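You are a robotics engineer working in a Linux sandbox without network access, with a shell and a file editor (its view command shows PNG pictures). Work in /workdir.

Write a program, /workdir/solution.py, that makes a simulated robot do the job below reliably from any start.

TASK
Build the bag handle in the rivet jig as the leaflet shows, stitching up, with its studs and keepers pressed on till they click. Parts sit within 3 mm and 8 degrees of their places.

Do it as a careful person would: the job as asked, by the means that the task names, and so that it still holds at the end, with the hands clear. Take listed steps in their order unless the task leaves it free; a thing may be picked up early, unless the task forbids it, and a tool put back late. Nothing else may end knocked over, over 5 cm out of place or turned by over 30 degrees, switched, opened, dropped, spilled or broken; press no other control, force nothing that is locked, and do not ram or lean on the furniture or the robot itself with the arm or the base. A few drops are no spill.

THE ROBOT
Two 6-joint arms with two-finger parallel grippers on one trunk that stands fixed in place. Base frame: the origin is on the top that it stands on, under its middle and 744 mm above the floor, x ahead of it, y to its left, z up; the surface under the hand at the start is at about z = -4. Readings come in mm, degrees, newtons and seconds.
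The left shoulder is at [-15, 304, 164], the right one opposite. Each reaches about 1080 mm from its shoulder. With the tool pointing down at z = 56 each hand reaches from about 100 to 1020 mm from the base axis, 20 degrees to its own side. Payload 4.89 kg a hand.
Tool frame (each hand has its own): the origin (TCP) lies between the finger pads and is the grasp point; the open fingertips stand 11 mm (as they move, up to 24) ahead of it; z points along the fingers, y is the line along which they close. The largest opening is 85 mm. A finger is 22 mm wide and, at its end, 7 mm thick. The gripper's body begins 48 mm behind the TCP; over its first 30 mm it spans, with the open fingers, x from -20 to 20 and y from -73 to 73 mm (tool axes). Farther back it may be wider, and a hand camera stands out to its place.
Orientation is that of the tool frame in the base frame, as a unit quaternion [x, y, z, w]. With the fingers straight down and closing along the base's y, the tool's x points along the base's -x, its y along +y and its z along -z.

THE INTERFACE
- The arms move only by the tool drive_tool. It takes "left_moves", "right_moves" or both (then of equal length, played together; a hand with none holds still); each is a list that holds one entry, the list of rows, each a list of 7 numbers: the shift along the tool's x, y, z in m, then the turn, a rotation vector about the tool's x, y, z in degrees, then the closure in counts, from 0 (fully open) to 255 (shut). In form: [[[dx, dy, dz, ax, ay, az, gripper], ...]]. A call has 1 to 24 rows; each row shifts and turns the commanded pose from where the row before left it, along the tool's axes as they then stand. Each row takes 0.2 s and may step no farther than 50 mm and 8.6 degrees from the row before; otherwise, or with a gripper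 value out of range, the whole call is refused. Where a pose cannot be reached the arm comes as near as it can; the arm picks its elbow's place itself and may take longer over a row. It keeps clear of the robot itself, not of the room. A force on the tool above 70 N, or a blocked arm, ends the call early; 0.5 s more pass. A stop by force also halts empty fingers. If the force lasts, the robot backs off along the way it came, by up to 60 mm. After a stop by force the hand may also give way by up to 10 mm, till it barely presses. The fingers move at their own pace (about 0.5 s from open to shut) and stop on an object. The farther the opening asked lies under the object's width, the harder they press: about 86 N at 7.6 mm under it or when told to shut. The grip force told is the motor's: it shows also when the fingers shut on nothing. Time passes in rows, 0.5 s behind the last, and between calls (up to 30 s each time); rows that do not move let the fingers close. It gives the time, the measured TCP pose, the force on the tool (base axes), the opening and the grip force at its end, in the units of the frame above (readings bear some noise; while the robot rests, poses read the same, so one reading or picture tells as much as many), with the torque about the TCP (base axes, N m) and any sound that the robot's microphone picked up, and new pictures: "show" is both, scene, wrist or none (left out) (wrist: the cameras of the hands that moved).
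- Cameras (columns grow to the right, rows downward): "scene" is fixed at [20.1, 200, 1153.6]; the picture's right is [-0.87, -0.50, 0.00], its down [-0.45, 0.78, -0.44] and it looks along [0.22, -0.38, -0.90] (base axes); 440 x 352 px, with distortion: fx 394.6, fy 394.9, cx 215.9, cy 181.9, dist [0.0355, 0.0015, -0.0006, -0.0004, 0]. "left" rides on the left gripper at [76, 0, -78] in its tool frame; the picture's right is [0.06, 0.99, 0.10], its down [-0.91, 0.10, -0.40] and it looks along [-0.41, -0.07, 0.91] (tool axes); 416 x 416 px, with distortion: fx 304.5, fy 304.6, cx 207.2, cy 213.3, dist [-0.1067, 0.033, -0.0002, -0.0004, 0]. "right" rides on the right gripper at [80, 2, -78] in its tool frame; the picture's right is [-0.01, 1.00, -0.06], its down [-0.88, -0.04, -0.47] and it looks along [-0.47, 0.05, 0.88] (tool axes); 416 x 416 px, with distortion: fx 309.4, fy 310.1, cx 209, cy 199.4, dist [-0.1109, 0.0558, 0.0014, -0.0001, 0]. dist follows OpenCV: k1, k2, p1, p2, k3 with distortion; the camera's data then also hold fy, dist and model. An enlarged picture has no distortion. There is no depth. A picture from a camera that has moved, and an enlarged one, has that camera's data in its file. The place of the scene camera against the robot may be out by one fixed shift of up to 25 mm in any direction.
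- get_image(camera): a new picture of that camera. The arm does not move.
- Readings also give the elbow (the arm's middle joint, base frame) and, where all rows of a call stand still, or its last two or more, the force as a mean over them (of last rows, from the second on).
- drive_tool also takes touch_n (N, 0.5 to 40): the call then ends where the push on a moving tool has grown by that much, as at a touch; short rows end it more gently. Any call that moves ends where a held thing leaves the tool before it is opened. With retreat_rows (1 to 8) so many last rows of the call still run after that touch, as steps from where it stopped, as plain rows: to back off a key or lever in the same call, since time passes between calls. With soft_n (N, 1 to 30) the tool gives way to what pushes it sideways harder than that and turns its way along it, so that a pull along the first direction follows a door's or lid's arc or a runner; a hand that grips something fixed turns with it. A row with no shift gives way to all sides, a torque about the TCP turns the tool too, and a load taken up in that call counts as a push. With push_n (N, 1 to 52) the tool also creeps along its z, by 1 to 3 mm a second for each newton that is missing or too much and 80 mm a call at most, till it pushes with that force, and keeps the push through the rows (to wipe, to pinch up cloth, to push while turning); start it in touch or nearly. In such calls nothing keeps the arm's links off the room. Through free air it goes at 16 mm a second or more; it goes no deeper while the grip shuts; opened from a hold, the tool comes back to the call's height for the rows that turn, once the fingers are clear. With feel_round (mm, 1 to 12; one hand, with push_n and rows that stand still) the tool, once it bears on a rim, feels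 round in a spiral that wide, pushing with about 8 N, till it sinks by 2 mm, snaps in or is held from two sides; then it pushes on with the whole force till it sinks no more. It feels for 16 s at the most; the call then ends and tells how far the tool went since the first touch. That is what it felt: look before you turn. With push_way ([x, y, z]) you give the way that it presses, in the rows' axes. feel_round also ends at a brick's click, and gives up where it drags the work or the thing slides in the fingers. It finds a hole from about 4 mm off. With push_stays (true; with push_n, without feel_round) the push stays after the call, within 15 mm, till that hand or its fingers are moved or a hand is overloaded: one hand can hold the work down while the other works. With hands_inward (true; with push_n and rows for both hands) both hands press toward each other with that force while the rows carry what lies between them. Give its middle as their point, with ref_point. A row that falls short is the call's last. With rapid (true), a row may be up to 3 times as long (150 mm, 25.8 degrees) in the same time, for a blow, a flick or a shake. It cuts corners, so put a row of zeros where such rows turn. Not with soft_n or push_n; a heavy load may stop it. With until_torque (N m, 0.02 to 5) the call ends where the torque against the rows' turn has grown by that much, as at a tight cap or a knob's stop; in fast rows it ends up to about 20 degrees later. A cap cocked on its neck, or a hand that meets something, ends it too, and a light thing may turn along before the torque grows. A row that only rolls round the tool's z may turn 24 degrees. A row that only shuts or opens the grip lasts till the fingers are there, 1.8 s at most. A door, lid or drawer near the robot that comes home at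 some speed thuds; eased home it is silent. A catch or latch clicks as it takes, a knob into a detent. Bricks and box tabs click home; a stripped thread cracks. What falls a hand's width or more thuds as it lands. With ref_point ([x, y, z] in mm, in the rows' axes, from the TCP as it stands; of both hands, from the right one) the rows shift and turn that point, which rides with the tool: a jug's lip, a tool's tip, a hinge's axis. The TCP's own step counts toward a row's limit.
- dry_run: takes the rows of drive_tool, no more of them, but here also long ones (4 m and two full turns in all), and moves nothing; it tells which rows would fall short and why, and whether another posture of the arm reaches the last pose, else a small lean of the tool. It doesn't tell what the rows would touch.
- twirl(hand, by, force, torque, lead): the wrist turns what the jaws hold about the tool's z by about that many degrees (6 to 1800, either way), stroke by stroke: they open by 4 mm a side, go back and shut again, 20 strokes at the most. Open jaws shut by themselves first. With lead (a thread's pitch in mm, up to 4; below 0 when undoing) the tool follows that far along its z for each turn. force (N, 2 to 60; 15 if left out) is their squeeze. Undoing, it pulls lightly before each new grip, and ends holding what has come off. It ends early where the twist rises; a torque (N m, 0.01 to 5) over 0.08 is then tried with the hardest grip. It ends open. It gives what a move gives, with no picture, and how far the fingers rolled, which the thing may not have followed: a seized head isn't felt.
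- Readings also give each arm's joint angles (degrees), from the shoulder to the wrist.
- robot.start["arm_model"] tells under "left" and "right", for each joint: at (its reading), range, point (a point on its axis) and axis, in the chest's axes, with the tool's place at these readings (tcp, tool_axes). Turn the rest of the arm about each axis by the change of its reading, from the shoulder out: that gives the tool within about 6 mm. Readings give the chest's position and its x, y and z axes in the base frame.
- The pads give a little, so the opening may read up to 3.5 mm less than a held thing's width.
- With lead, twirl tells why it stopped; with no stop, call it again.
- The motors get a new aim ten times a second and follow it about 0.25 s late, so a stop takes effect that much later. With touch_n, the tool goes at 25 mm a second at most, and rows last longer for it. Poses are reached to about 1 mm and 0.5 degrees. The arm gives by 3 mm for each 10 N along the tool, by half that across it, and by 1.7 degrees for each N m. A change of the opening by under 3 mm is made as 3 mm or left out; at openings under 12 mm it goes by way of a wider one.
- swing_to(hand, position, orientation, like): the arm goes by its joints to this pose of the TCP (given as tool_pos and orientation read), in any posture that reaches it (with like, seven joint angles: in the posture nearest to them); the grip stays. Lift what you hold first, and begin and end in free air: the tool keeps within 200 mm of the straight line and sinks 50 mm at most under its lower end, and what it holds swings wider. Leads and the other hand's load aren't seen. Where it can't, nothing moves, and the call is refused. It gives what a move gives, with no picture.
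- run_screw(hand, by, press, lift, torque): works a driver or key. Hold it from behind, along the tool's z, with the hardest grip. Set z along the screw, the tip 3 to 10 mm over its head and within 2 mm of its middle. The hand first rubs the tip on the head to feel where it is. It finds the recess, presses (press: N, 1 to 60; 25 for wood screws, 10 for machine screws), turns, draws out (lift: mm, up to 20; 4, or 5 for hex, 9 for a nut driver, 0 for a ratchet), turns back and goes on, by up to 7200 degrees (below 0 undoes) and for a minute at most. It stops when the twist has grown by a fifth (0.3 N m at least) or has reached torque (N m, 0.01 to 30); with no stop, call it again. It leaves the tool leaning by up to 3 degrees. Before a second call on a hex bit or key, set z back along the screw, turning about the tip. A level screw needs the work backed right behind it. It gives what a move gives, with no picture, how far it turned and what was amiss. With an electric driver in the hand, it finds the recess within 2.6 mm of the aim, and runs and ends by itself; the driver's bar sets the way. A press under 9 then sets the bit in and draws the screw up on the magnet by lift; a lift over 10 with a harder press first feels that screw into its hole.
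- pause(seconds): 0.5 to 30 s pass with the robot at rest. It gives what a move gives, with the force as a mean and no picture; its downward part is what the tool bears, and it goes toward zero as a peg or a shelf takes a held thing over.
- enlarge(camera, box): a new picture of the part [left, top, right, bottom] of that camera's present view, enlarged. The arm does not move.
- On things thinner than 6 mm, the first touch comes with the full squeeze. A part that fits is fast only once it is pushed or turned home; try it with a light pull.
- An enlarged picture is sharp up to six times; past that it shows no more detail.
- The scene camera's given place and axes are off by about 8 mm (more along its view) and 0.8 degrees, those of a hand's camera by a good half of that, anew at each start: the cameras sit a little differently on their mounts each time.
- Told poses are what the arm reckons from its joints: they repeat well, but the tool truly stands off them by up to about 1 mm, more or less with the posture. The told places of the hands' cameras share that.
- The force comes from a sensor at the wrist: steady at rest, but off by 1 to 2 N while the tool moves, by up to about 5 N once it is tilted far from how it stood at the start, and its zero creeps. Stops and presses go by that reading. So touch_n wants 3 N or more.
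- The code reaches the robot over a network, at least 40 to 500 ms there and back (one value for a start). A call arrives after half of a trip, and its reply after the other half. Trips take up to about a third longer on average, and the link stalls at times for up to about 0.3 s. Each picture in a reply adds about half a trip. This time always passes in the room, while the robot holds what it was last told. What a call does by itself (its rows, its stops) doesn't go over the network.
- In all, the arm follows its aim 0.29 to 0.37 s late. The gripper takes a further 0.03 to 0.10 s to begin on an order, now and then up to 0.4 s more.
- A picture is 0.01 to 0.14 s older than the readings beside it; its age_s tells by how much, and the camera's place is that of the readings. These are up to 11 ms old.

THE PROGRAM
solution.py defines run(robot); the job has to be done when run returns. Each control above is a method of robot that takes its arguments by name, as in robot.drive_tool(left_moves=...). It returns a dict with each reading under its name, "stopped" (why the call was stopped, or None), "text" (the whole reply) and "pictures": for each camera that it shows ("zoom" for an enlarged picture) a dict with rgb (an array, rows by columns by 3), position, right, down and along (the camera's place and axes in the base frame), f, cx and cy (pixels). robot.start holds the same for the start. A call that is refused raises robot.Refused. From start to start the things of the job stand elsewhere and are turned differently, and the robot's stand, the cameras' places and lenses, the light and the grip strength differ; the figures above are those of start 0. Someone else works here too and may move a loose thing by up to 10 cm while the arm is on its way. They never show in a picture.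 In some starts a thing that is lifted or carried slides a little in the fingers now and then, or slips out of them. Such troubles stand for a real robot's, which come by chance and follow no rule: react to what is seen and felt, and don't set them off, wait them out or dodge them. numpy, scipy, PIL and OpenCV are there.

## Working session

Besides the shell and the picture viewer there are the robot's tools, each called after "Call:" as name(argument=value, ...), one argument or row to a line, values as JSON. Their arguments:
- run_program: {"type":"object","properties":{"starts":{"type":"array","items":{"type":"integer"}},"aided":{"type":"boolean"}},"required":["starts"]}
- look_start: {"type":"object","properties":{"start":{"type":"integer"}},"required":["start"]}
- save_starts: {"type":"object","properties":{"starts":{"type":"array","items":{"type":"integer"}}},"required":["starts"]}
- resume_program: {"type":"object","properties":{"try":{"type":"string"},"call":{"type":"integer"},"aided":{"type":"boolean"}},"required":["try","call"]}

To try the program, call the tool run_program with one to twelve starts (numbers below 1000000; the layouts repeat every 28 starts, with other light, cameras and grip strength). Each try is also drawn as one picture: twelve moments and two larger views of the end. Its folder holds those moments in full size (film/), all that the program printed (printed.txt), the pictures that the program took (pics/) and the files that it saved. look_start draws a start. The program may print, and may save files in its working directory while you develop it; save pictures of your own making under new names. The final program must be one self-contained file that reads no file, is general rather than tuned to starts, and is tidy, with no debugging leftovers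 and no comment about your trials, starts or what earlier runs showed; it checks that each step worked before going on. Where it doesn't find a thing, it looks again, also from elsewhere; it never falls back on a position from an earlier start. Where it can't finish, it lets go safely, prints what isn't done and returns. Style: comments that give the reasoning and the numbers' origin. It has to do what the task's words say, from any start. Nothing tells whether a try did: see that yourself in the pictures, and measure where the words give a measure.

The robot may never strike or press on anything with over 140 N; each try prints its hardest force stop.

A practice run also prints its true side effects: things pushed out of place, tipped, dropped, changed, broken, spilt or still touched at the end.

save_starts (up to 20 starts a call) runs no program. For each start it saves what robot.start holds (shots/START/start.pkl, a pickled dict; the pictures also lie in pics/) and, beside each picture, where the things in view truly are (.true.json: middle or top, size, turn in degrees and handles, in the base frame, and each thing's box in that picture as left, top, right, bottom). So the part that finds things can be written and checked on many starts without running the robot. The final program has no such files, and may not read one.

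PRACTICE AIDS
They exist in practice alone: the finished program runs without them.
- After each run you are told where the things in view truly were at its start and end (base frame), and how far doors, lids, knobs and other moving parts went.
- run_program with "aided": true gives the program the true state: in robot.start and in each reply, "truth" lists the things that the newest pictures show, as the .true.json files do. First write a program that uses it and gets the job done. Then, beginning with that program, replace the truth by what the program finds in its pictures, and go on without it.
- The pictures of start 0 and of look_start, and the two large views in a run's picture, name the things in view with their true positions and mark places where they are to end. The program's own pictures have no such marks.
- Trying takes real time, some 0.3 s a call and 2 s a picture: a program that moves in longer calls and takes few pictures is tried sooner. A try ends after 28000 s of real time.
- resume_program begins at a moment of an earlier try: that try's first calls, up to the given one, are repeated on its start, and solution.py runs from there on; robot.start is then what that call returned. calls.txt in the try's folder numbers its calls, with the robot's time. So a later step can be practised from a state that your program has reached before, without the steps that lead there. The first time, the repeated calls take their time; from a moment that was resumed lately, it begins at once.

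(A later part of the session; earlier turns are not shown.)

```bash
cd /workdir && ls src dev && wc -l src/*.py && cat src/10_head.py src/15_debug.py src/20_kin.py src/30_pic.py
```

```text
dev:
common.py
dims.py
dryan.py
ed.py
h0.py
h1.py
h2.py
leaf0.py
leaf1.py
lib0.py
main_cal.py
main_hover.py
main_x1.py
main_x2.py
map.py
mk.sh
mont.py
reach.py
show.py
stats.py
sv0.py
sv1.py
sv2.py
t1.py
t2.py
tile.py

src:
10_head.py
15_debug.py
20_kin.py
30_pic.py
40_leaflet.py
42_jig.py
44_parts.py
46_spot.py
48_fit.py
50_hand.py
60_cell.py
70_find.py
80_take.py
90_build.py
   61 src/10_head.py
   20 src/15_debug.py
   85 src/20_kin.py
  116 src/30_pic.py
   86 src/40_leaflet.py
  130 src/42_jig.py
   75 src/44_parts.py
  103 src/46_spot.py
  117 src/48_fit.py
  258 src/50_hand.py
  132 src/60_cell.py
  104 src/70_find.py
  120 src/80_take.py
   37 src/90_build.py
 1444 total
import collections
import functools
import itertools
import math

import cv2
import numpy as np
from scipy import linalg, ndimage, optimize
from scipy.spatial import ConvexHull
from scipy.spatial.distance import cdist
from scipy.spatial.transform import Rotation

UP = np.array([0.0, 0.0, 1.0])
Blob = collections.namedtuple("Blob", "middle length width yaw area whole")


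class Failed(Exception):
    """A step that could not be done; the text says which."""


def turn(axis, degrees):
    return cv2.Rodrigues(np.eye(3)["xyz".index(axis)] * math.radians(degrees))[0]


def aim(yaw, tilt=0.0):
    """Tool orientation: fingers down, camera facing `yaw`, fingers swung forward by `tilt`."""
    return turn("z", yaw) @ turn("y", -tilt) @ np.diag([-1.0, 1.0, -1.0])


def heading(degrees):
    return np.array([math.cos(math.radians(degrees)), math.sin(math.radians(degrees)), 0.0])


def bearing(vector):
    return math.degrees(math.atan2(vector[1], vector[0]))


def wrap(degrees, period=360.0):
    return (degrees + period / 2) % period - period / 2


def at_height(point, z):
    return np.array([point[0], point[1], z], float)


def apart(a, b):
    """Distance seen from above."""
    return float(np.hypot(a[0] - b[0], a[1] - b[1]))


def angle_between(a, b):
    return np.degrees(Rotation.from_matrix(a.T @ b).magnitude())


def descend(cost, start, steps):
    """Downhill simplex from `start`, its first strides being `steps`."""
    simplex = np.vstack([start, start + np.diag(steps)])
    return optimize.minimize(cost, start, method="Nelder-Mead", options=dict(
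        initial_simplex=simplex, xatol=0.01 * min(np.abs(steps)), fatol=np.inf, maxfev=500))


import pickle, time
np.set_printoptions(precision=2, suppress=True, linewidth=200)
LOG = []
RINGS = []
QUIET = False
NOTES = []
def note(*a):
    line = ' '.join(str(round(float(x), 2) if isinstance(x, (float, np.floating)) else x) for x in a)
    NOTES.append(line)
    if not QUIET: print(line)


def keep(tag, picture, **more):
    right, down, along = picture.told_axes.T
    data = dict(rgb=picture.rgb, position=picture.told_place, right=right, down=down, along=along, f=picture.focal[0], fy=picture.focal[1], cx=picture.middle[0] + .5, cy=picture.middle[1] + .5, dist=picture.dist)
    hand = picture.hand
    LOG.append(dict(tag=tag, hand=hand.name, data=data, p=picture.tool_p, R=picture.tool_R, opening=picture.opening, error=hand.camera_error.copy(), jig=None if hand.jig is None else hand.jig.numbers, other=(hand.other.p, hand.other.R), t=hand.reply["t"], **more))
    return picture


# ---------------------------------------------------------------------------------------------
# Kinematics and clearance
# ---------------------------------------------------------------------------------------------
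# Link lengths as robot.start["arm_model"] gives them. The right arm mirrors the left one in y.
ARM_FOOT = np.array([60.0, 420.0, 0.0])
SHOULDER_Z, UPPER_ARM, FOREARM = 164.0, 425.0, 392.0
SHOULDER_SIDE, FOREARM_SIDE, WRIST_SIDE = 138.0, 7.0, 134.0
WRIST_LINK, TOOL_LENGTH = 100.0, 242.0


@functools.lru_cache
def shares(counts):
    return linalg.block_diag(*(np.linspace((1, 0), (0, 1), count) for count in counts))


def rods(*specs):
    """Rods (one end, other end, radius, count) as rows of balls, each (x, y, z, radius)."""
    ends = np.array([(*end, spec[2]) for spec in specs for end in spec[:2]], float)
    return shares(tuple(spec[3] for spec in specs)) @ ends


def gap(balls, others):
    return (cdist(balls[:, :3], others[:, :3]) - balls[:, 3:] - others[:, 3]).min()


def flat_gap(balls, others):
    """The gap as seen from above."""
    return gap(balls * (1, 1, 0, 1), others * (1, 1, 0, 1))


# The camera mast between the arms: foot, bracket and pole, measured in hand-camera pictures.
MAST = rods(((0, 0, 20), (0, 0, 50), 45, 2), ((40, 0, 100), (-80, 0, 100), 25, 5),
            ((-10, 0, 100), (-150, 0, 850), 22, 25))


class Posture:
    """An arm's elbow-up posture: swing, reach and height of its wrist, and the wrist's angles.

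    Paths are straight lines in these six numbers, so they never wind a joint past its end.
    """

    def __init__(self, sign, numbers):
        self.numbers = np.asarray(numbers, float)
        swing, reach, height, pitch, bend, roll = map(float, numbers)
        out, side = heading(swing), heading(swing - 90)
        wrist = ARM_FOOT + reach * out + WRIST_SIDE * side + height * UP
        axes = aim(swing, pitch) @ turn("x", 90 - bend)
        link = -axes[:, 0]
        mirror = np.array([1.0, sign, 1.0, 1.0])
        self.R = axes @ turn("z", -roll) * np.outer(mirror[:3], mirror[:3])
        self.p = wrist * mirror[:3] + TOOL_LENGTH * self.R[:, 2]

        hub, knuckle = ARM_FOOT + SHOULDER_Z * UP, wrist - WRIST_LINK * link
        ahead, above = (knuckle - hub) @ out, knuckle[2] - SHOULDER_Z
        span = math.hypot(ahead, above)
        # 8 mm short of the stretched arm, and some degrees inside the joints' ranges.
        self.valid = (150 < span < UPPER_ARM + FOREARM - 8 and ahead > 20 and reach > 80
                      and abs(swing) < 165 and abs(roll) < 167 and 25 < bend < 155)
        lean = math.atan2(ahead, above) - math.acos(
            min((UPPER_ARM ** 2 + span ** 2 - FOREARM ** 2) / (2 * UPPER_ARM * span), 1.0))
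        elbow = hub + UPPER_ARM * (out * math.sin(lean) + UP * math.cos(lean))
        cuff = knuckle - (WRIST_SIDE - FOREARM_SIDE) * side
        self.inner = mirror * rods(
            (ARM_FOOT, ARM_FOOT + 20 * UP, 75, 2), (hub - 100 * UP, hub + 20 * UP, 60, 5),
            (hub + 38 * side, hub + 158 * side, 60, 5),
            (hub + SHOULDER_SIDE * side, elbow + SHOULDER_SIDE * side, 50, 14))
        self.middle = mirror * rods((elbow + 27 * side, elbow + 147 * side, 55, 4),
                                    (elbow + FOREARM_SIDE * side, cuff, 38, 12))
        self.outer = mirror * rods((cuff - 20 * side, knuckle, 40, 5),
                                   (knuckle - 10 * link, wrist + 10 * link, 40, 4))

    @classmethod
    def of(cls, sign, p, R):
        mirror = np.array([1.0, sign, 1.0])
        wrist = (p - TOOL_LENGTH * R[:, 2]) * mirror - ARM_FOOT
        x, z = R[:, 0] * mirror, R[:, 2] * mirror
        reach = np.sqrt(max(wrist[:2] @ wrist[:2] - WRIST_SIDE ** 2, 0))
        swing = bearing(wrist) + bearing((reach, WRIST_SIDE))
        out, side = heading(swing), heading(swing - 90)
        pitch = np.arctan2(z @ out, -z[2])
        link = out * np.cos(pitch) + UP * np.sin(pitch)
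        roll = np.arctan2(x @ np.cross(z, link), -x @ link)
        return cls(sign, [swing, reach, wrist[2], *np.degrees([pitch, np.arccos(z @ side), roll])])


# ---------------------------------------------------------------------------------------------
# Pictures
# ---------------------------------------------------------------------------------------------
def fingertip(opening):
    """How far the fingertips stand ahead of the TCP: they swing on 57 mm links, 11 to 24 mm."""
    return 23.9 - 57.0 + np.sqrt(57.0 ** 2 - (opening / 2 - 6.3) ** 2)


def corners(*ranges):
    return np.array(list(itertools.product(*ranges)), float)


class Picture:
    """A hand camera's picture. Its pose follows the hand's present camera calibration."""

    def __init__(self, hand, data):
        self.hand, self.rgb = hand, data["rgb"]
        self.told_place = np.array(data["position"], float)
        self.told_axes = np.c_[data["right"], data["down"], data["along"]]
        self.focal = np.array([data["f"], data.get("fy", data["f"])])
        self.middle = np.array([data["cx"], data["cy"]]) - 0.5  # told from the picture's corner
        self.dist = np.array(data.get("dist", np.zeros(5)), float)
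        self.tool_p, self.tool_R, self.opening = hand.p, hand.R, hand.opening

    def pose(self, error=None):
        """The camera's place and axes, given its mounting error (shift in mm, turn in degrees)."""
        error = self.hand.camera_error if error is None else error
        return (self.told_place + self.told_axes @ error[:3],
                self.told_axes @ cv2.Rodrigues(np.radians(error[3:]))[0])

    def project(self, points, error=None):
        place, axes = self.pose(error)
        seen = (np.asarray(points) - place) @ axes
        flat = seen[..., :2] / np.maximum(seen[..., 2:], 1.0)
        x, y = flat[..., 0], flat[..., 1]
        k1, k2, p1, p2, _ = self.dist
        r2 = np.minimum(x * x + y * y, 2.0)  # the lens model only holds inside the picture
        radial = 1 + k1 * r2 + k2 * r2 * r2
        bent = np.stack([x * radial + 2 * p1 * x * y + p2 * (r2 + 2 * x * x),
                         y * radial + 2 * p2 * x * y + p1 * (r2 + 2 * y * y)], -1)
        return bent * self.focal + self.middle

    def rays(self, pixels):
        bent = (np.reshape(pixels, (-1, 1, 2)) - self.middle) / self.focal
        flat = cv2.undistortPoints(bent, np.eye(3), self.dist)[:, 0]
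        return np.c_[flat, np.ones(len(flat))] @ self.pose()[1].T

    def on_level(self, pixels, z):
        """Where the pixels' rays meet the level z."""
        place, rays = self.pose()[0], self.rays(pixels)
        return place + rays * (z - place[2]) / np.minimum(rays[:, 2:], -0.05)

    def sample(self, image, pixels):
        pixels = np.asarray(pixels, np.float32)
        return cv2.remap(image, pixels[..., 0], pixels[..., 1], cv2.INTER_LINEAR,
                         borderMode=cv2.BORDER_REPLICATE)

    def shows(self, points, rim=3):
        pixels = self.project(points)
        return ((pixels > rim) & (pixels < np.array(self.rgb.shape[1::-1]) - 1 - rim)).all(-1)

    def cover(self, bodies):
        """Mask of the pixels that convex bodies, each given by its corners, take up."""
        mask = np.zeros(self.rgb.shape[:2], np.uint8)
        for body in bodies:
            outline = cv2.convexHull(np.int32(np.round(self.project(body).clip(-9e3, 9e3) * 16)))
            cv2.fillConvexPoly(mask, outline, 1, shift=4)
        return mask > 0

    def fingers(self, spare=3.0):
        """Mask of the hand's own fingers and body, `spare` mm larger all round."""
        inner, tip = self.opening / 2 - spare, fingertip(self.opening)
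        bodies = [corners((-30, 24 + spare), (-75, 75), (-60, spare - 48))]
        for side in (-1, 1):
            pad = corners((-11 - spare, 11 + spare), (inner, inner + 8 + 2 * spare), [tip + spare])
            root = corners((-11 - spare, 11 + spare), (inner, inner + 17 + 2 * spare), [tip - 38])
            links = np.vstack([corners((-20, 20 + spare), (inner + 2, inner + 34), [tip - 38]),
                               corners((-20, 20 + spare), (6, 76), [-58])])
            bodies += [np.vstack([pad, root]) * (1, side, 1), links * (1, side, 1)]
        return self.cover([body @ self.tool_R.T + self.tool_p for body in bodies])


def colours(rgb, blur=0.8):
    """Log brightness, warmth (red over blue) and redness (red over green) of each pixel.

    Shade, grain and colour casts only add constants here, so the wood looks plain in the ratios.
    """
    red, green, blue = np.moveaxis(np.log(cv2.GaussianBlur(np.float32(rgb), (0, 0), blur) + 4), 2, 0)
    return np.dstack([(red + green + blue) / 3, red - blue, red - green])


class TopView:
    """A picture laid out on a level, rows along the bearing `yaw` and columns to its left."""

    def __init__(self, picture, middle, half, grain, yaw=0.0):
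        self.picture, self.grain = picture, grain
        self.axes = np.array([heading(yaw), heading(yaw + 90)])
        reach = np.round(np.broadcast_to(half, 2) / grain).astype(int)
        self.origin = np.asarray(middle, float) - reach * grain @ self.axes
        self.points = self.place(np.moveaxis(np.indices(2 * reach + 1), 0, 2))
        self.pixels = picture.project(self.points)
        # Blur first where a cell spans several pixels, or the grain of the picture would stay.
        spacing = np.linalg.norm(self.pixels[tuple(reach)] - self.pixels[tuple(reach + 1)]) / 1.4
        self.colours = self.lay(colours(picture.rgb, float(np.clip(spacing / 2, 0.6, 3))))
        self.seen = picture.shows(self.points) & (self.lay(np.float32(picture.fingers())) == 0)

    def place(self, cell):
        return self.origin + np.asarray(cell) * self.grain @ self.axes

    def distance(self, point):
        return np.hypot(self.points[..., 0] - point[0], self.points[..., 1] - point[1])

    def lay(self, image):
        return self.picture.sample(image, self.pixels)
```

```bash
cd /workdir && cat src/40_leaflet.py src/42_jig.py src/44_parts.py
```

```text
# ---------------------------------------------------------------------------------------------
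# The leaflet
# ---------------------------------------------------------------------------------------------
# Places on the sheet are in sheet widths, to the right of and up from the middle of its lower
# edge. Its nine drawings of the jig, each 0.25 long: middle, fall to the right, darkness.
DRAWINGS = [((-0.319, 0.544), 0.076, 1.0), ((0, 0.521), 0.08, 0.5), ((0.319, 0.511), 0.076, 0.5),
            ((-0.319, 0.295), 0.074, 0.5), ((0, 0.298), 0.076, 0.5), ((0.319, 0.305), 0.076, 0.5),
            ((-0.319, 0.096), 0.076, 0.5), ((0, 0.118), 0.076, 1.0), ((0.319, 0.108), 0.0, 1.0)]
# The long strip that hovers over the jig in step 3 and in step 5, from end to end.
STRIP_IN_STEP = {3: ((0.235, 0.585), (0.405, 0.533)), 5: ((-0.085, 0.373), (0.085, 0.322))}
SHEET_HEIGHT, STAND_DEPTH = 0.73, 0.46
SHEET_LEAN = 60.0  # degrees from the table


def on_sheet(sheet, table, places):
    """Base-frame points of places on a sheet (x, y of its foot, bearing of its back, width)."""
    x, y, yaw, width = (np.asarray(sheet, float)[..., i, None] for i in range(4))
    right, up = np.transpose(places)
    back = up * np.cos(np.radians(SHEET_LEAN))
    cos, sin = np.cos(np.radians(yaw)), np.sin(np.radians(yaw))
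    return np.stack([x + width * (back * cos + right * sin), y + width * (back * sin - right * cos),
                     table + width * up * np.sin(np.radians(SHEET_LEAN))], -1)


def darkness(picture, reach):
    """0 on the brightest surface within `reach` pixels, 1 where the picture is black."""
    grey = cv2.GaussianBlur(picture.rgb.astype(np.float32).mean(2), (0, 0), 0.8)
    return 1 - grey / (ndimage.grey_closing(grey, size=reach) + 1)


def match_sheet(picture, table, guesses):
    """The sheet, near the best of the guesses, whose drawings fit the picture, and how well."""
    places, expected = [], []
    for middle, fall, dark in DRAWINGS:
        left, right = np.add(middle, (-0.125, fall / 2)), np.add(middle, (0.125, -fall / 2))
        for point in np.linspace(left, right, 4):
            places += [point, point - (0.01, 0.04)]
            expected += [dark, 0]
        places += [left - (0.035, 0), right + (0.035, 0)]
        expected += [0, 0]
    expected = np.array(expected)
    span = np.ptp(picture.project(on_sheet(np.mean(guesses, 0), table, places))[:, 0])
    ink = cv2.GaussianBlur(darkness(picture, int(span / 9)), (0, 0), span / 90)
    hidden = np.float32(picture.fingers())

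    def correlation(sheets):
        points = on_sheet(np.atleast_2d(sheets), table, places)
        pixels = picture.project(points)
        seen = picture.shows(points) & (picture.sample(hidden, pixels) == 0)
        count = seen.sum(1, keepdims=True) + 1e-6
        a, b = ((v - (v * seen).sum(1, keepdims=True) / count) * seen
                for v in (picture.sample(ink, pixels), expected))
        return ((a * b).sum(1) / np.sqrt((a * a).sum(1) * (b * b).sum(1) + 0.5)
                * np.minimum(1, count[:, 0] / (0.6 * len(places))))

    starts = guesses[np.argsort(-correlation(guesses))[:4]]
    fits = [descend(lambda s: -correlation(s)[0], start, (6, 6, 2, 10)) for start in starts]
    best = min(fits, key=lambda fit: fit.fun)
    return best.x, -best.fun


def read_order(picture, sheet, table):
    """The long strips from the bottom up, or None if steps 3 and 5 do not tell them apart."""
    span = np.ptp(picture.project(on_sheet(sheet, table, [(-0.5, 0.3), (0.5, 0.3)]))[:, 0])
    ink, hidden = darkness(picture, int(span / 9)), np.float32(picture.fingers())
    shade = {}
    for step, ends in STRIP_IN_STEP.items():
        # The drawn strip is thin: try lines a little above and below and keep the darkest.
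        lines = np.array([on_sheet(sheet, table, np.linspace(*ends, 15) + (0, rise))
                          for rise in np.linspace(-0.012, 0.012, 13)])
        pixels = picture.project(lines)
        if not picture.shows(lines).all() or picture.sample(hidden, pixels).any():
            return None
        shade[step] = np.median(picture.sample(ink, pixels), axis=1).max()
    note("shade", shade)
    if abs(shade[3] - shade[5]) < 0.15:  # printed black reads about 0.75, beige about 0.35
        return None
    return ("black", "beige") if shade[3] > shade[5] else ("beige", "black")


def leaflet_corners(sheet, table):
    """The corners of the wedge that the sheet and its stand fill."""
    face = on_sheet(sheet, table, list(itertools.product((-0.5, 0.5), (0, SHEET_HEIGHT))))
    return np.vstack([face, face[::2] + heading(sheet[2]) * sheet[3] * STAND_DEPTH])


# ---------------------------------------------------------------------------------------------
# The jig, and calibrating a hand camera on it
# ---------------------------------------------------------------------------------------------
# Sizes of the kit, measured in calibrated close-ups. The whole kit comes a few percent larger or
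# smaller; that one factor ("scale") is read off the spacing of the pockets.
PLATE = (396.0, 81.0)
PLATE_TOP, BAR_TOP = 6.0, 20.0  # above the table
POCKETS = np.array([-120.0, -55.0, 0.0, 55.0, 120.0])  # along the bar, from right to left
POCKET_RADIUS, POCKET_DEPTH = 7.0, 3.0
GUIDES = (-132.0, -32.0, 32.0, 132.0)  # pairs of 8 mm pins that flank the strips


class Jig:
    """The jig as one hand sees it: middle pocket (on top of the bar), bearing of the bar, scale."""

    def __init__(self, numbers):
        self.numbers = np.array(numbers, float)
        self.middle, self.yaw, self.scale = self.numbers[:3], numbers[3], numbers[4]
        self.table = self.middle[2] - BAR_TOP * self.scale

    def at(self, along, across=0.0, up=0.0):
        return self.middle + self.scale * (
            np.multiply.outer(along, heading(self.yaw)) + across * heading(self.yaw + 90) + up * UP)

    def covers(self, points, spare=0.0):
        offset = (points - self.middle) @ turn("z", self.yaw)[:, :2] / self.scale
        return (np.abs(offset) < np.array(PLATE) / 2 + spare).all(-1)

    def balls(self):
        """Balls along the rim of the plate."""
        x, y = np.array(PLATE) / 2 - 6
        rim = [self.at(*corner) for corner in ((x, y), (x, -y), (-x, -y), (-x, y), (x, y))]
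        return rods(*((a, b, 6, 50) for a, b in zip(rim, rim[1:])))

    def guides(self):
        return np.array([[*self.at(along, across), 4.0] for along, across in corners(GUIDES, (-17, 17))])


def rectangles(view, mask, least_area):
    """For each blob of the mask: middle, length, width, bearing, area, and if it is seen whole."""
    labels, _ = ndimage.label(mask)
    unseen = ndimage.binary_dilation(~view.seen, iterations=2, border_value=1)
    found = []
    for number, window in enumerate(ndimage.find_objects(labels), 1):
        cells = np.argwhere(labels[window] == number) + [w.start for w in window]
        if len(cells) * view.grain ** 2 >= least_area:
            middle, sides, angle = cv2.minAreaRect(np.int32(cells))
            yaw = bearing(view.axes[0]) + angle + (90 if sides[1] > sides[0] else 0)
            found.append(Blob(view.place(middle), (max(sides) + 1) * view.grain,
                              (min(sides) + 1) * view.grain, yaw, len(cells) * view.grain ** 2,
                              not unseen[tuple(cells.T)].any()))
    return found


def find_plate(view):
    """The blob of the jig's blue plate, whole or in part, or None."""
    warmth = view.colours[..., 1]
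    blue, wood = np.percentile(warmth[view.seen], (1, 60))
    # Grey things (bar, floor, walls) lie about half way from wood to blue.
    mask = (warmth < wood - max(0.68 * (wood - blue), 0.4)) & view.seen
    mask = ndimage.binary_closing(mask, iterations=3) | mask
    blobs = [blob for blob in rectangles(view, mask, 4000) if 0.8 < blob.width / PLATE[1] < 1.25]
    return max(blobs, key=lambda blob: blob.area, default=None)


def find_ring(picture, middle, radius, reach, signed=True):
    """The middle of a round rim within `reach` of where it is expected, or None.

    A pocket is shaded inside all round (`signed`); a hole may show anything that lies under it.
    """
    grain = radius / 30
    view = TopView(picture, middle, reach + 1.4 * radius, grain)
    layers = cv2.GaussianBlur(view.colours, (0, 0), 1.2)[..., :1 if signed else 3]
    angles = np.linspace(0, 2 * np.pi, 48, endpoint=False)
    spokes = np.c_[np.cos(angles), np.sin(angles)]

    def steps(centres, radii):
        """Outward change of colour along each spoke, between the given radii."""
        cells = centres[:, None, None] + spokes[:, None] * radii[:, None]
        flat = cells.reshape(len(centres), -1, 2)[..., ::-1]
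        change = np.diff(picture.sample(layers, flat).reshape(*cells.shape[:3], -1), axis=2)
        seen = picture.sample(np.float32(view.seen), flat).reshape(cells.shape[:3]).min(2) > 0.99
        return (change[..., 0] if signed else np.linalg.norm(change, axis=3)) * seen[..., None]

    offsets = np.arange(-reach, reach, 2.5 * grain) / grain
    centres = np.array(list(itertools.product(offsets, offsets))) + len(layers) // 2
    coarse = steps(centres, np.array([25.0, 28.5, 32.0, 35.5])).max(2)
    centre, size = centres[np.sqrt(coarse.clip(0, 0.3)).mean(1).argmax()], 30.0
    for band in (6, 3):
        radii = size + np.arange(-band, band + 0.1, 0.25)
        edge = ndimage.gaussian_filter1d(steps(centre[None], radii)[0], 2, axis=1)
        found = radii[edge.argmax(1)] + 0.125
        usable = edge.max(1) > 0
        if usable.sum() < 30:
            return None
        fit = optimize.least_squares(lambda c: (spokes @ c[:2] + c[2] - found)[usable],
                                     (0, 0, size), loss="cauchy", f_scale=0.5)
        centre, size = centre + fit.x[:2], fit.x[2]
    if (np.abs(fit.fun) < 1.2).sum() < 30 or not 25 < size < 35:
        return None
    RINGS.append(size * grain)
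    return view.place(centre)


def find_pockets(picture, jig, reach):
    """Sightings (picture, pocket, pixel) of the pockets that the picture shows."""
    rims = [(index, find_ring(picture, middle, POCKET_RADIUS * jig.scale, reach))
            for index, middle in enumerate(jig.at(POCKETS)) if picture.shows(middle, 10)]
    return [(picture, index, picture.project(rim)) for index, rim in rims if rim is not None]


def adjust(sightings, rough):
    """The camera's mounting error and the jig that explain the sightings, and their misses (mm)."""
    # What is known beforehand: the mount to 5 mm and 0.5 degrees, the jig to about 10 mm.
    prior = np.r_[np.zeros(6), rough.numbers]
    doubt = np.array([5, 5, 5, 0.5, 0.5, 0.5, 15, 15, 6, 3, 0.04])

    def misses(x):
        pockets = Jig(x[6:]).at(POCKETS)
        return np.array([(picture.project(pockets[index], x[:6]) - pixel) / picture.focal
                         * np.linalg.norm(pockets[index] - picture.told_place)
                         for picture, index, pixel in sightings])

    def weighed(x):
        return np.r_[misses(x).ravel() / 0.2, (x - prior) / doubt]  # a sighting is good to 0.2 mm

    x = optimize.least_squares(weighed, prior, x_scale=doubt, loss="soft_l1").x
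    return x[:6], Jig(x[6:]), np.linalg.norm(misses(x), axis=1)


# ---------------------------------------------------------------------------------------------
# The parts
# ---------------------------------------------------------------------------------------------
def lathe(*profile):
    """Corners of a round body, from (radius, height) pairs."""
    return np.array([radius * heading(angle) + z * UP
                     for radius, z in profile for angle in range(0, 360, 10)])


def slab(start, end):
    """Corners of a piece of the 25 mm wide leather, whose ends are rounded."""
    return np.vstack([lathe((5, 0), (5, LEATHER))[::3] + centre
                      for centre in corners((start + 5, end - 5), (-7.5, 7.5), [0])])


# A part's frame has its origin under its middle (a tab's: under its hole) and x along the handle.
# A grip puts the fingertips at (x, z) and meets this width, the hand being turned by one of
# `yaws`; `bother` ranks it. `bodies` are a kind's convex pieces, and its `holes` lie along x.
Grip = collections.namedtuple("Grip", "x z width yaws bother")
Kind = collections.namedtuple("Kind", "bodies holes grips round")
LEATHER, HOLE_RADIUS = 3.5, 3.7
ANY_YAW = range(0, 360, 20)
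STRIP_GRIPS = [Grip(x, -1, 25, (0, 180), abs(x) / 5) for x in (0, 57, -57, 87, -87)]
LONG_STRIP = Kind([slab(-145, 145)], POCKETS, STRIP_GRIPS, False)
DOME = [(7.5 * x, 6.2 + 6.3 * y) for x, y, _ in map(heading, range(0, 90, 12))]
KINDS = {
    "post": Kind([lathe((6.4, 0), (6.5, 2.2)), lathe((2.9, 2.2), (2.9, 16.9), (1.5, 19))],
                 (), [Grip(0, 9, 5.8, ANY_YAW, 0)], True),
    "stud": Kind([lathe((7.5, 0), *DOME)], (), [Grip(0, 2, 15, ANY_YAW, 0)], True),
    "keeper": Kind([np.vstack([corners((-5.6, 5.6), (-15.6, 15.6), (9, 11.2)),
                               corners((-5, 5), (-15, 15), [11.8])]),
                    corners((-5.6, 5.6), (-15.6, -13), (0, 9)),
                    corners((-5.6, 5.6), (13, 15.6), (0, 9))],
                   (), [Grip(0, 3, 31.2, (0, 180), 0), Grip(0, 5, 11.2, (90, 270), 45)], False),
    "tab": Kind([slab(-22, 36)], (0,), [Grip(-9, -1, 25, (0, 180), 0)], False),
    "core": Kind([slab(-90, 90)], POCKETS[1:4], STRIP_GRIPS[:3], False),
    "beige": LONG_STRIP,
    "black": LONG_STRIP,
}


class Part:
    """A part at a pose, with the trust (0 to 1) that it is really there."""

    def __init__(self, name, p, R, scale, trust=1.0):
        self.name, self.p, self.R, self.scale, self.trust = name, p, R, scale, trust
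        self.kind, self.yaw = KINDS[name], bearing(R[:, 0])

    def at(self, points):
        return self.p + self.scale * np.asarray(points) @ self.R.T

    def moved(self, p, R):
        """The same part in the frame in which its present frame has the pose (p, R)."""
        return Part(self.name, p + R @ self.p, R @ self.R, self.scale, self.trust)

    def seen_from(self, p, R):
        return self.moved(-p @ R, R.T)

    def bounds(self):
        points = np.vstack(self.kind.bodies)
        return points.min(0), points.max(0)

    def box(self, spare=0.0):
        low, high = self.bounds()
        return self.at(corners(*zip(low - (spare, spare, 0), high + (spare, spare, 0))))

    def balls(self):
        """A row of balls as wide as the part."""
        low, high = self.bounds()
        radius = min((high - low)[:2]) / 2
        middle, reach = (low + high) / 2, np.r_[(high - low)[:2] / 2 - radius, 0]
        return rods((*self.at([middle - reach, middle + reach]), radius * self.scale,
                     int(reach.max() / 5) + 1))
```

```bash
cd /workdir && cat src/46_spot.py src/48_fit.py
```

```text
# ---------------------------------------------------------------------------------------------
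# Spotting parts from afar
# ---------------------------------------------------------------------------------------------
def surroundings(view, window):
    """The median colour of the square of `window` mm round each cell."""
    size = int(window / view.grain) | 1
    offset = np.array([4.0, 0.0, 0.0])
    packed = np.uint8(((view.colours - offset) * 64 + 128.5).clip(0, 255))
    nearest = ndimage.distance_transform_edt(~view.seen, return_indices=True)[1]
    return (cv2.medianBlur(packed[tuple(nearest)], size) - 128.0) / 64 + offset


def wood_colour(view):
    """The table's colour: it is the warmest of the large surfaces."""
    cells = view.colours[view.seen]
    return np.median(cells[np.abs(cells[:, 1] - np.percentile(cells[:, 1], 70)) < 0.08], 0)


def spot_metal(view, scale):
    """Posts, studs and keepers in a top view, each as (name, middle, bearing, trust)."""
    tints, camera = view.colours - wood_colour(view), view.picture.pose()[0]
    bright, warm, _ = np.moveaxis(view.colours - surroundings(view, 48), 2, 0)
    # Brass is warmer than wood and steel colder; either may glint. Knots are merely dark.
    contrast = np.hypot(warm / np.where(warm > 0, 0.2, 0.12), bright.clip(0) / 0.4)
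    # Where a part merges with a plate's corner, its brass or its glint still tells.
    brass = (tints[..., 1] > 0.2) & (tints[..., 1] > tints[..., 2] + 0.1)
    glint = ndimage.binary_dilation(ndimage.white_tophat(tints[..., 0], 7) > 0.35, iterations=3)
    found = []
    for mask, weight in ((contrast > 1, 1.0), (brass, 0.9), (glint & ~brass, 0.5)):
        mask = ndimage.binary_fill_holes(ndimage.binary_closing(mask & view.seen))
        for blob in rectangles(view, mask, 40):
            length, width = blob.length / scale, blob.width / scale
            if length > 48 or not 6 < width < 26:
                continue
            distance = view.distance(blob.middle)
            inside = mask & (distance < blob.length / 2)
            rim = view.seen & (np.abs(distance - blob.length / 2 - 7) < 3)
            if not inside.any() or not rim.any():
                continue
            lean = apart(camera, blob.middle) / camera[2]  # seen aslant, a part looks longer
            if tints[inside, 1].mean() < -0.03:
                name, size = "stud", (14 + 4 * lean, 14)
            elif length > 26 and blob.area / scale ** 2 > 270 + 180 * lean:
                name, size = "keeper", (34 + 6 * lean, 14 + 6 * lean)
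            else:
                name, size = "post", (14 + 10 * lean, 14)
            # A true part is of its size, stands out well and mostly lies on plain ground.
            trust = np.exp(-((length - size[0]) / 11) ** 2 - ((width - size[1]) / 8) ** 2
                           - min(tints[rim, 1].std() / 0.2, 0.8) ** 2)
            trust *= weight * min(1, contrast[inside].max() / 2.2) * (1 if blob.whole else 0.6)
            found.append((name, blob.middle, blob.yaw + 90, trust))
    return found


def find_bars(view, shade, length, width, count):
    """The best places of a bar that stands out in `shade`, each as (middle, bearing, trust)."""
    if (shade[view.seen] > 0.6).sum() * view.grain ** 2 < 0.3 * length * width:
        return []
    size = int(np.hypot(*shade.shape))
    shade = np.float32(np.where(view.seen, shade.clip(0, 2), np.nan))
    inner, flank = (int(round(share * width / view.grain)) for share in (0.28, 0.72))
    cells, beyond = int(length / view.grain) | 1, int(20 / view.grain)
    # A ridge all along the bar, and none just beyond its ends.
    kernel = np.r_[np.full(beyond, -0.25 / beyond), np.full(cells, 1 / cells),
                   np.full(beyond, -0.25 / beyond)]
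    yaws, scores = np.arange(0, 180, 900 / length), []
    for yaw in yaws:
        warp = cv2.getRotationMatrix2D((shade.shape[1] / 2, shade.shape[0] / 2), -yaw, 1)
        warp[:, 2] += (size - np.array(shade.shape[::-1])) / 2
        turned = cv2.warpAffine(shade, warp, (size, size), borderValue=np.nan)
        ridge = (np.minimum(np.roll(turned, inner, 1), np.roll(turned, -inner, 1))
                 - np.maximum(np.roll(turned, flank, 1), np.roll(turned, -flank, 1)))
        score = ndimage.correlate1d(np.nan_to_num(ridge.clip(0, 1), nan=0.1), kernel, axis=0)
        scores.append(cv2.warpAffine(score, warp, shade.shape[::-1], flags=cv2.WARP_INVERSE_MAP))
    best, found = np.max(scores, 0), []
    for _ in range(count):
        cell = np.unravel_index(best.argmax(), best.shape)
        found.append((view.place(cell), yaws[np.argmax([s[cell] for s in scores])], best[cell]))
        best = best * (view.distance(view.place(cell)) > 35)
    return found


def spot_leather(view, scale):
    """Strips and tabs in a top view, each as (name, middle, bearing, trust)."""
    bright = (view.colours - surroundings(view, 200))[..., 0]
    _, warm, red = np.moveaxis(view.colours - wood_colour(view), 2, 0)
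    # Each shade is about 1 or more on its leather, and 0 on wood.
    looks = {"beige": ((bright + 2 * (warm + 0.18).clip(None, 0)) / 0.2, 290, 1),
             "black": (-(warm + 0.4 * bright) / 0.25, 290, 1),
             "core": (red / 0.3, 180, 1), "tab": (red / 0.16, 56, 2)}
    found = []
    for name, (shade, length, count) in looks.items():
        for middle, yaw, trust in find_bars(view, shade, length * scale, 25 * scale, count):
            if name == "tab":  # its brass ring, yellower than all else, marks the outer end
                ends = [view.distance(middle + way * scale * heading(yaw)) < 22 for way in (44, -44)]
                yellow = [(warm - red > 0.12)[view.seen & end].sum() for end in ends]
                trust *= np.clip(np.ptp(yellow) * view.grain ** 2 / 150, 0.3, 1)
                yaw += 180 * np.argmax(yellow)
                middle = middle - 7 * scale * heading(yaw)
            found.append((name, middle, yaw, trust))
    return found


# ---------------------------------------------------------------------------------------------
# Fitting a part's outline to a close-up
# ---------------------------------------------------------------------------------------------
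class Edges:
    """The colour edges of a picture, for fitting parts that lie near `point`."""

    def __init__(self, picture, point):
        self.picture = picture
        self.per_mm = picture.focal[0] / np.linalg.norm(point - picture.pose()[0])
        self.blur = max(0.16 * self.per_mm, 0.8)
        rgb = cv2.GaussianBlur(np.float32(picture.rgb), (0, 0), self.blur)
        # Relative changes of brightness, warmth and redness. Dividing by a broad mean, rather
        # than taking logarithms, leaves a blurred edge where it is.
        level = cv2.GaussianBlur(rgb, (0, 0), 6 * self.blur) + 10
        mix = np.float32([[1 / 3, 1.2, 1.2], [1 / 3, 0, -1.2], [1 / 3, -1.2, 0]])
        gx, gy = (cv2.Sobel(rgb, -1, *way) / level @ mix for way in ((1, 0), (0, 1)))
        self.tensor = np.dstack([(gx * gx).sum(2), 2 * (gx * gy).sum(2), (gy * gy).sum(2)])
        self.tensor /= np.median(self.tensor[..., ::2]) + 1e-7  # in units of the picture's grain
        self.hidden = np.float32(picture.fingers(0.6))

    def across(self, pixels, normals, tensor=None):
        """Edge strength across the outline: `pixels` holds a row for each of its points."""
        tensor = self.picture.sample(self.tensor if tensor is None else tensor, pixels)
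        x, y = normals.T
        return np.sqrt(np.einsum("ijk,ki->ij", tensor, [x * x, x * y, y * y]).clip(0))

    def outline(self, part):
        """Points (part's frame) on its visible outline and rims, and their normals (picture)."""
        picture, loops, hulls = self.picture, [], []
        for body in part.kind.bodies:
            pixels = np.float32(picture.project(part.at(body)))
            order = cv2.convexHull(pixels, returnPoints=False)[:, 0]
            loops.append(evenly(body[order], int(12 * np.sqrt(np.ptp(body, axis=0).sum()))))
            hulls.append(pixels[order])
        loops += [lathe((HOLE_RADIUS, LEATHER)) + (x, 0, 0) for x in part.kind.holes]
        points, normals = [], []
        for index, loop in enumerate(loops):
            pixels = picture.project(part.at(loop))
            along = np.roll(pixels, 1, 0) - np.roll(pixels, -1, 0)
            free = picture.shows(part.at(loop)) & (picture.sample(self.hidden, pixels[None])[0] == 0)
            for hull in (hulls[:index] + hulls[index + 1:]) if index < len(hulls) else ():
                free &= [cv2.pointPolygonTest(hull, tuple(pixel), True) < -0.1 for pixel in pixels]
            points.append(loop[free])
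            normals.append((along[:, ::-1] * (1, -1) / np.hypot(*along.T)[:, None])[free])
        return np.vstack(points), np.vstack(normals)

    def search(self, part, ways, reach, turns):
        """The pose that shows most edges, shifted along two ways and turned by one of `turns`."""
        step = max(np.sqrt(np.prod(reach)) / 14, 0.3)
        shifts = corners(*(np.arange(-r, r + step / 2, step) for r in reach)) @ ways
        tensor = cv2.GaussianBlur(self.tensor, (0, 0), 0.4 * step * self.per_mm)
        best, best_score = part, -1
        for spin in turns:
            turned = Part(part.name, part.p, spin @ part.R, part.scale)
            points, normals = self.outline(turned)
            if len(points) < 20:
                continue
            skip = len(points) // 90 + 1
            pixels = self.picture.project(turned.at(points[::skip])[:, None] + shifts)
            strength = self.across(pixels, normals[::skip], tensor)
            scores = (strength / (strength + 8)).mean(0)
            if scores.max() > best_score:
                best, best_score = turned.moved(shifts[scores.argmax()], np.eye(3)), scores.max()
        return best

    def snap_to(self, part, band):
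        """Outline points, their normals and the edges' pixels within `band` mm; the share found."""
        points, normals = self.outline(part)
        if len(points) < 20:
            return points[:0], normals[:0], normals[:0], 0.0
        offsets = np.linspace(-1, 1, 41) * max(band * self.per_mm, 1.5)
        pixels = self.picture.project(part.at(points))[:, None] + normals[:, None] * offsets[:, None]
        strength = self.across(pixels, normals)
        peak = strength.argmax(1)
        found = (peak % 40 > 0) & (strength.max(1) > 3.5)
        return points[found], normals[found], pixels[found, peak[found]], found.mean()


def evenly(loop, count):
    """So many points at even steps round a closed line."""
    loop = np.vstack([loop, loop[:1]])
    run = np.r_[0, np.linalg.norm(np.diff(loop, axis=0), axis=1).cumsum()]
    steps = np.linspace(0, run[-1], count, endpoint=False)
    return np.transpose([np.interp(steps, run, column) for column in loop.T])


def refine(views, part, prior, axes, doubt):
    """The pose near `part` that fits the views' edges; its trust is the share of edges found.

    `doubt` says how far (mm, degrees) it may lie from `prior`, along and about the given axes.
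    """
    def posed(x):
        spin = cv2.Rodrigues(axes @ np.radians(x[3:]))[0]
        return Part(part.name, prior.p + axes @ x[:3], spin @ prior.R, part.scale)

    x = np.r_[(part.p - prior.p) @ axes,
              Rotation.from_matrix(part.R @ prior.R.T).as_rotvec(degrees=True) @ axes]
    for band in (1.0, 0.6, 0.4):
        matches = [view.snap_to(posed(x), band) for view in views]

        def misses(x):
            pose = posed(x)
            return np.concatenate([
                ((view.picture.project(pose.at(points)) - edges) * normals).sum(1) / view.blur
                for view, (points, normals, edges, _) in zip(views, matches)])

        for _ in range(4):  # Gauss-Newton, in which stray edges count little
            miss = misses(x)
            slopes = np.transpose([(misses(x + step) - miss) / 0.01 for step in 0.01 * np.eye(6)])
            weighed = slopes.T * 0.5 / (1 + 4 * miss ** 2)
            pull = np.diag(1 / np.square(doubt))
            x = x - np.linalg.solve(weighed @ slopes + pull, weighed @ miss + pull @ x)
    fitted = posed(x)
    fitted.trust = np.mean([view.snap_to(fitted, 0.3)[3] for view in views])
    return fitted
```

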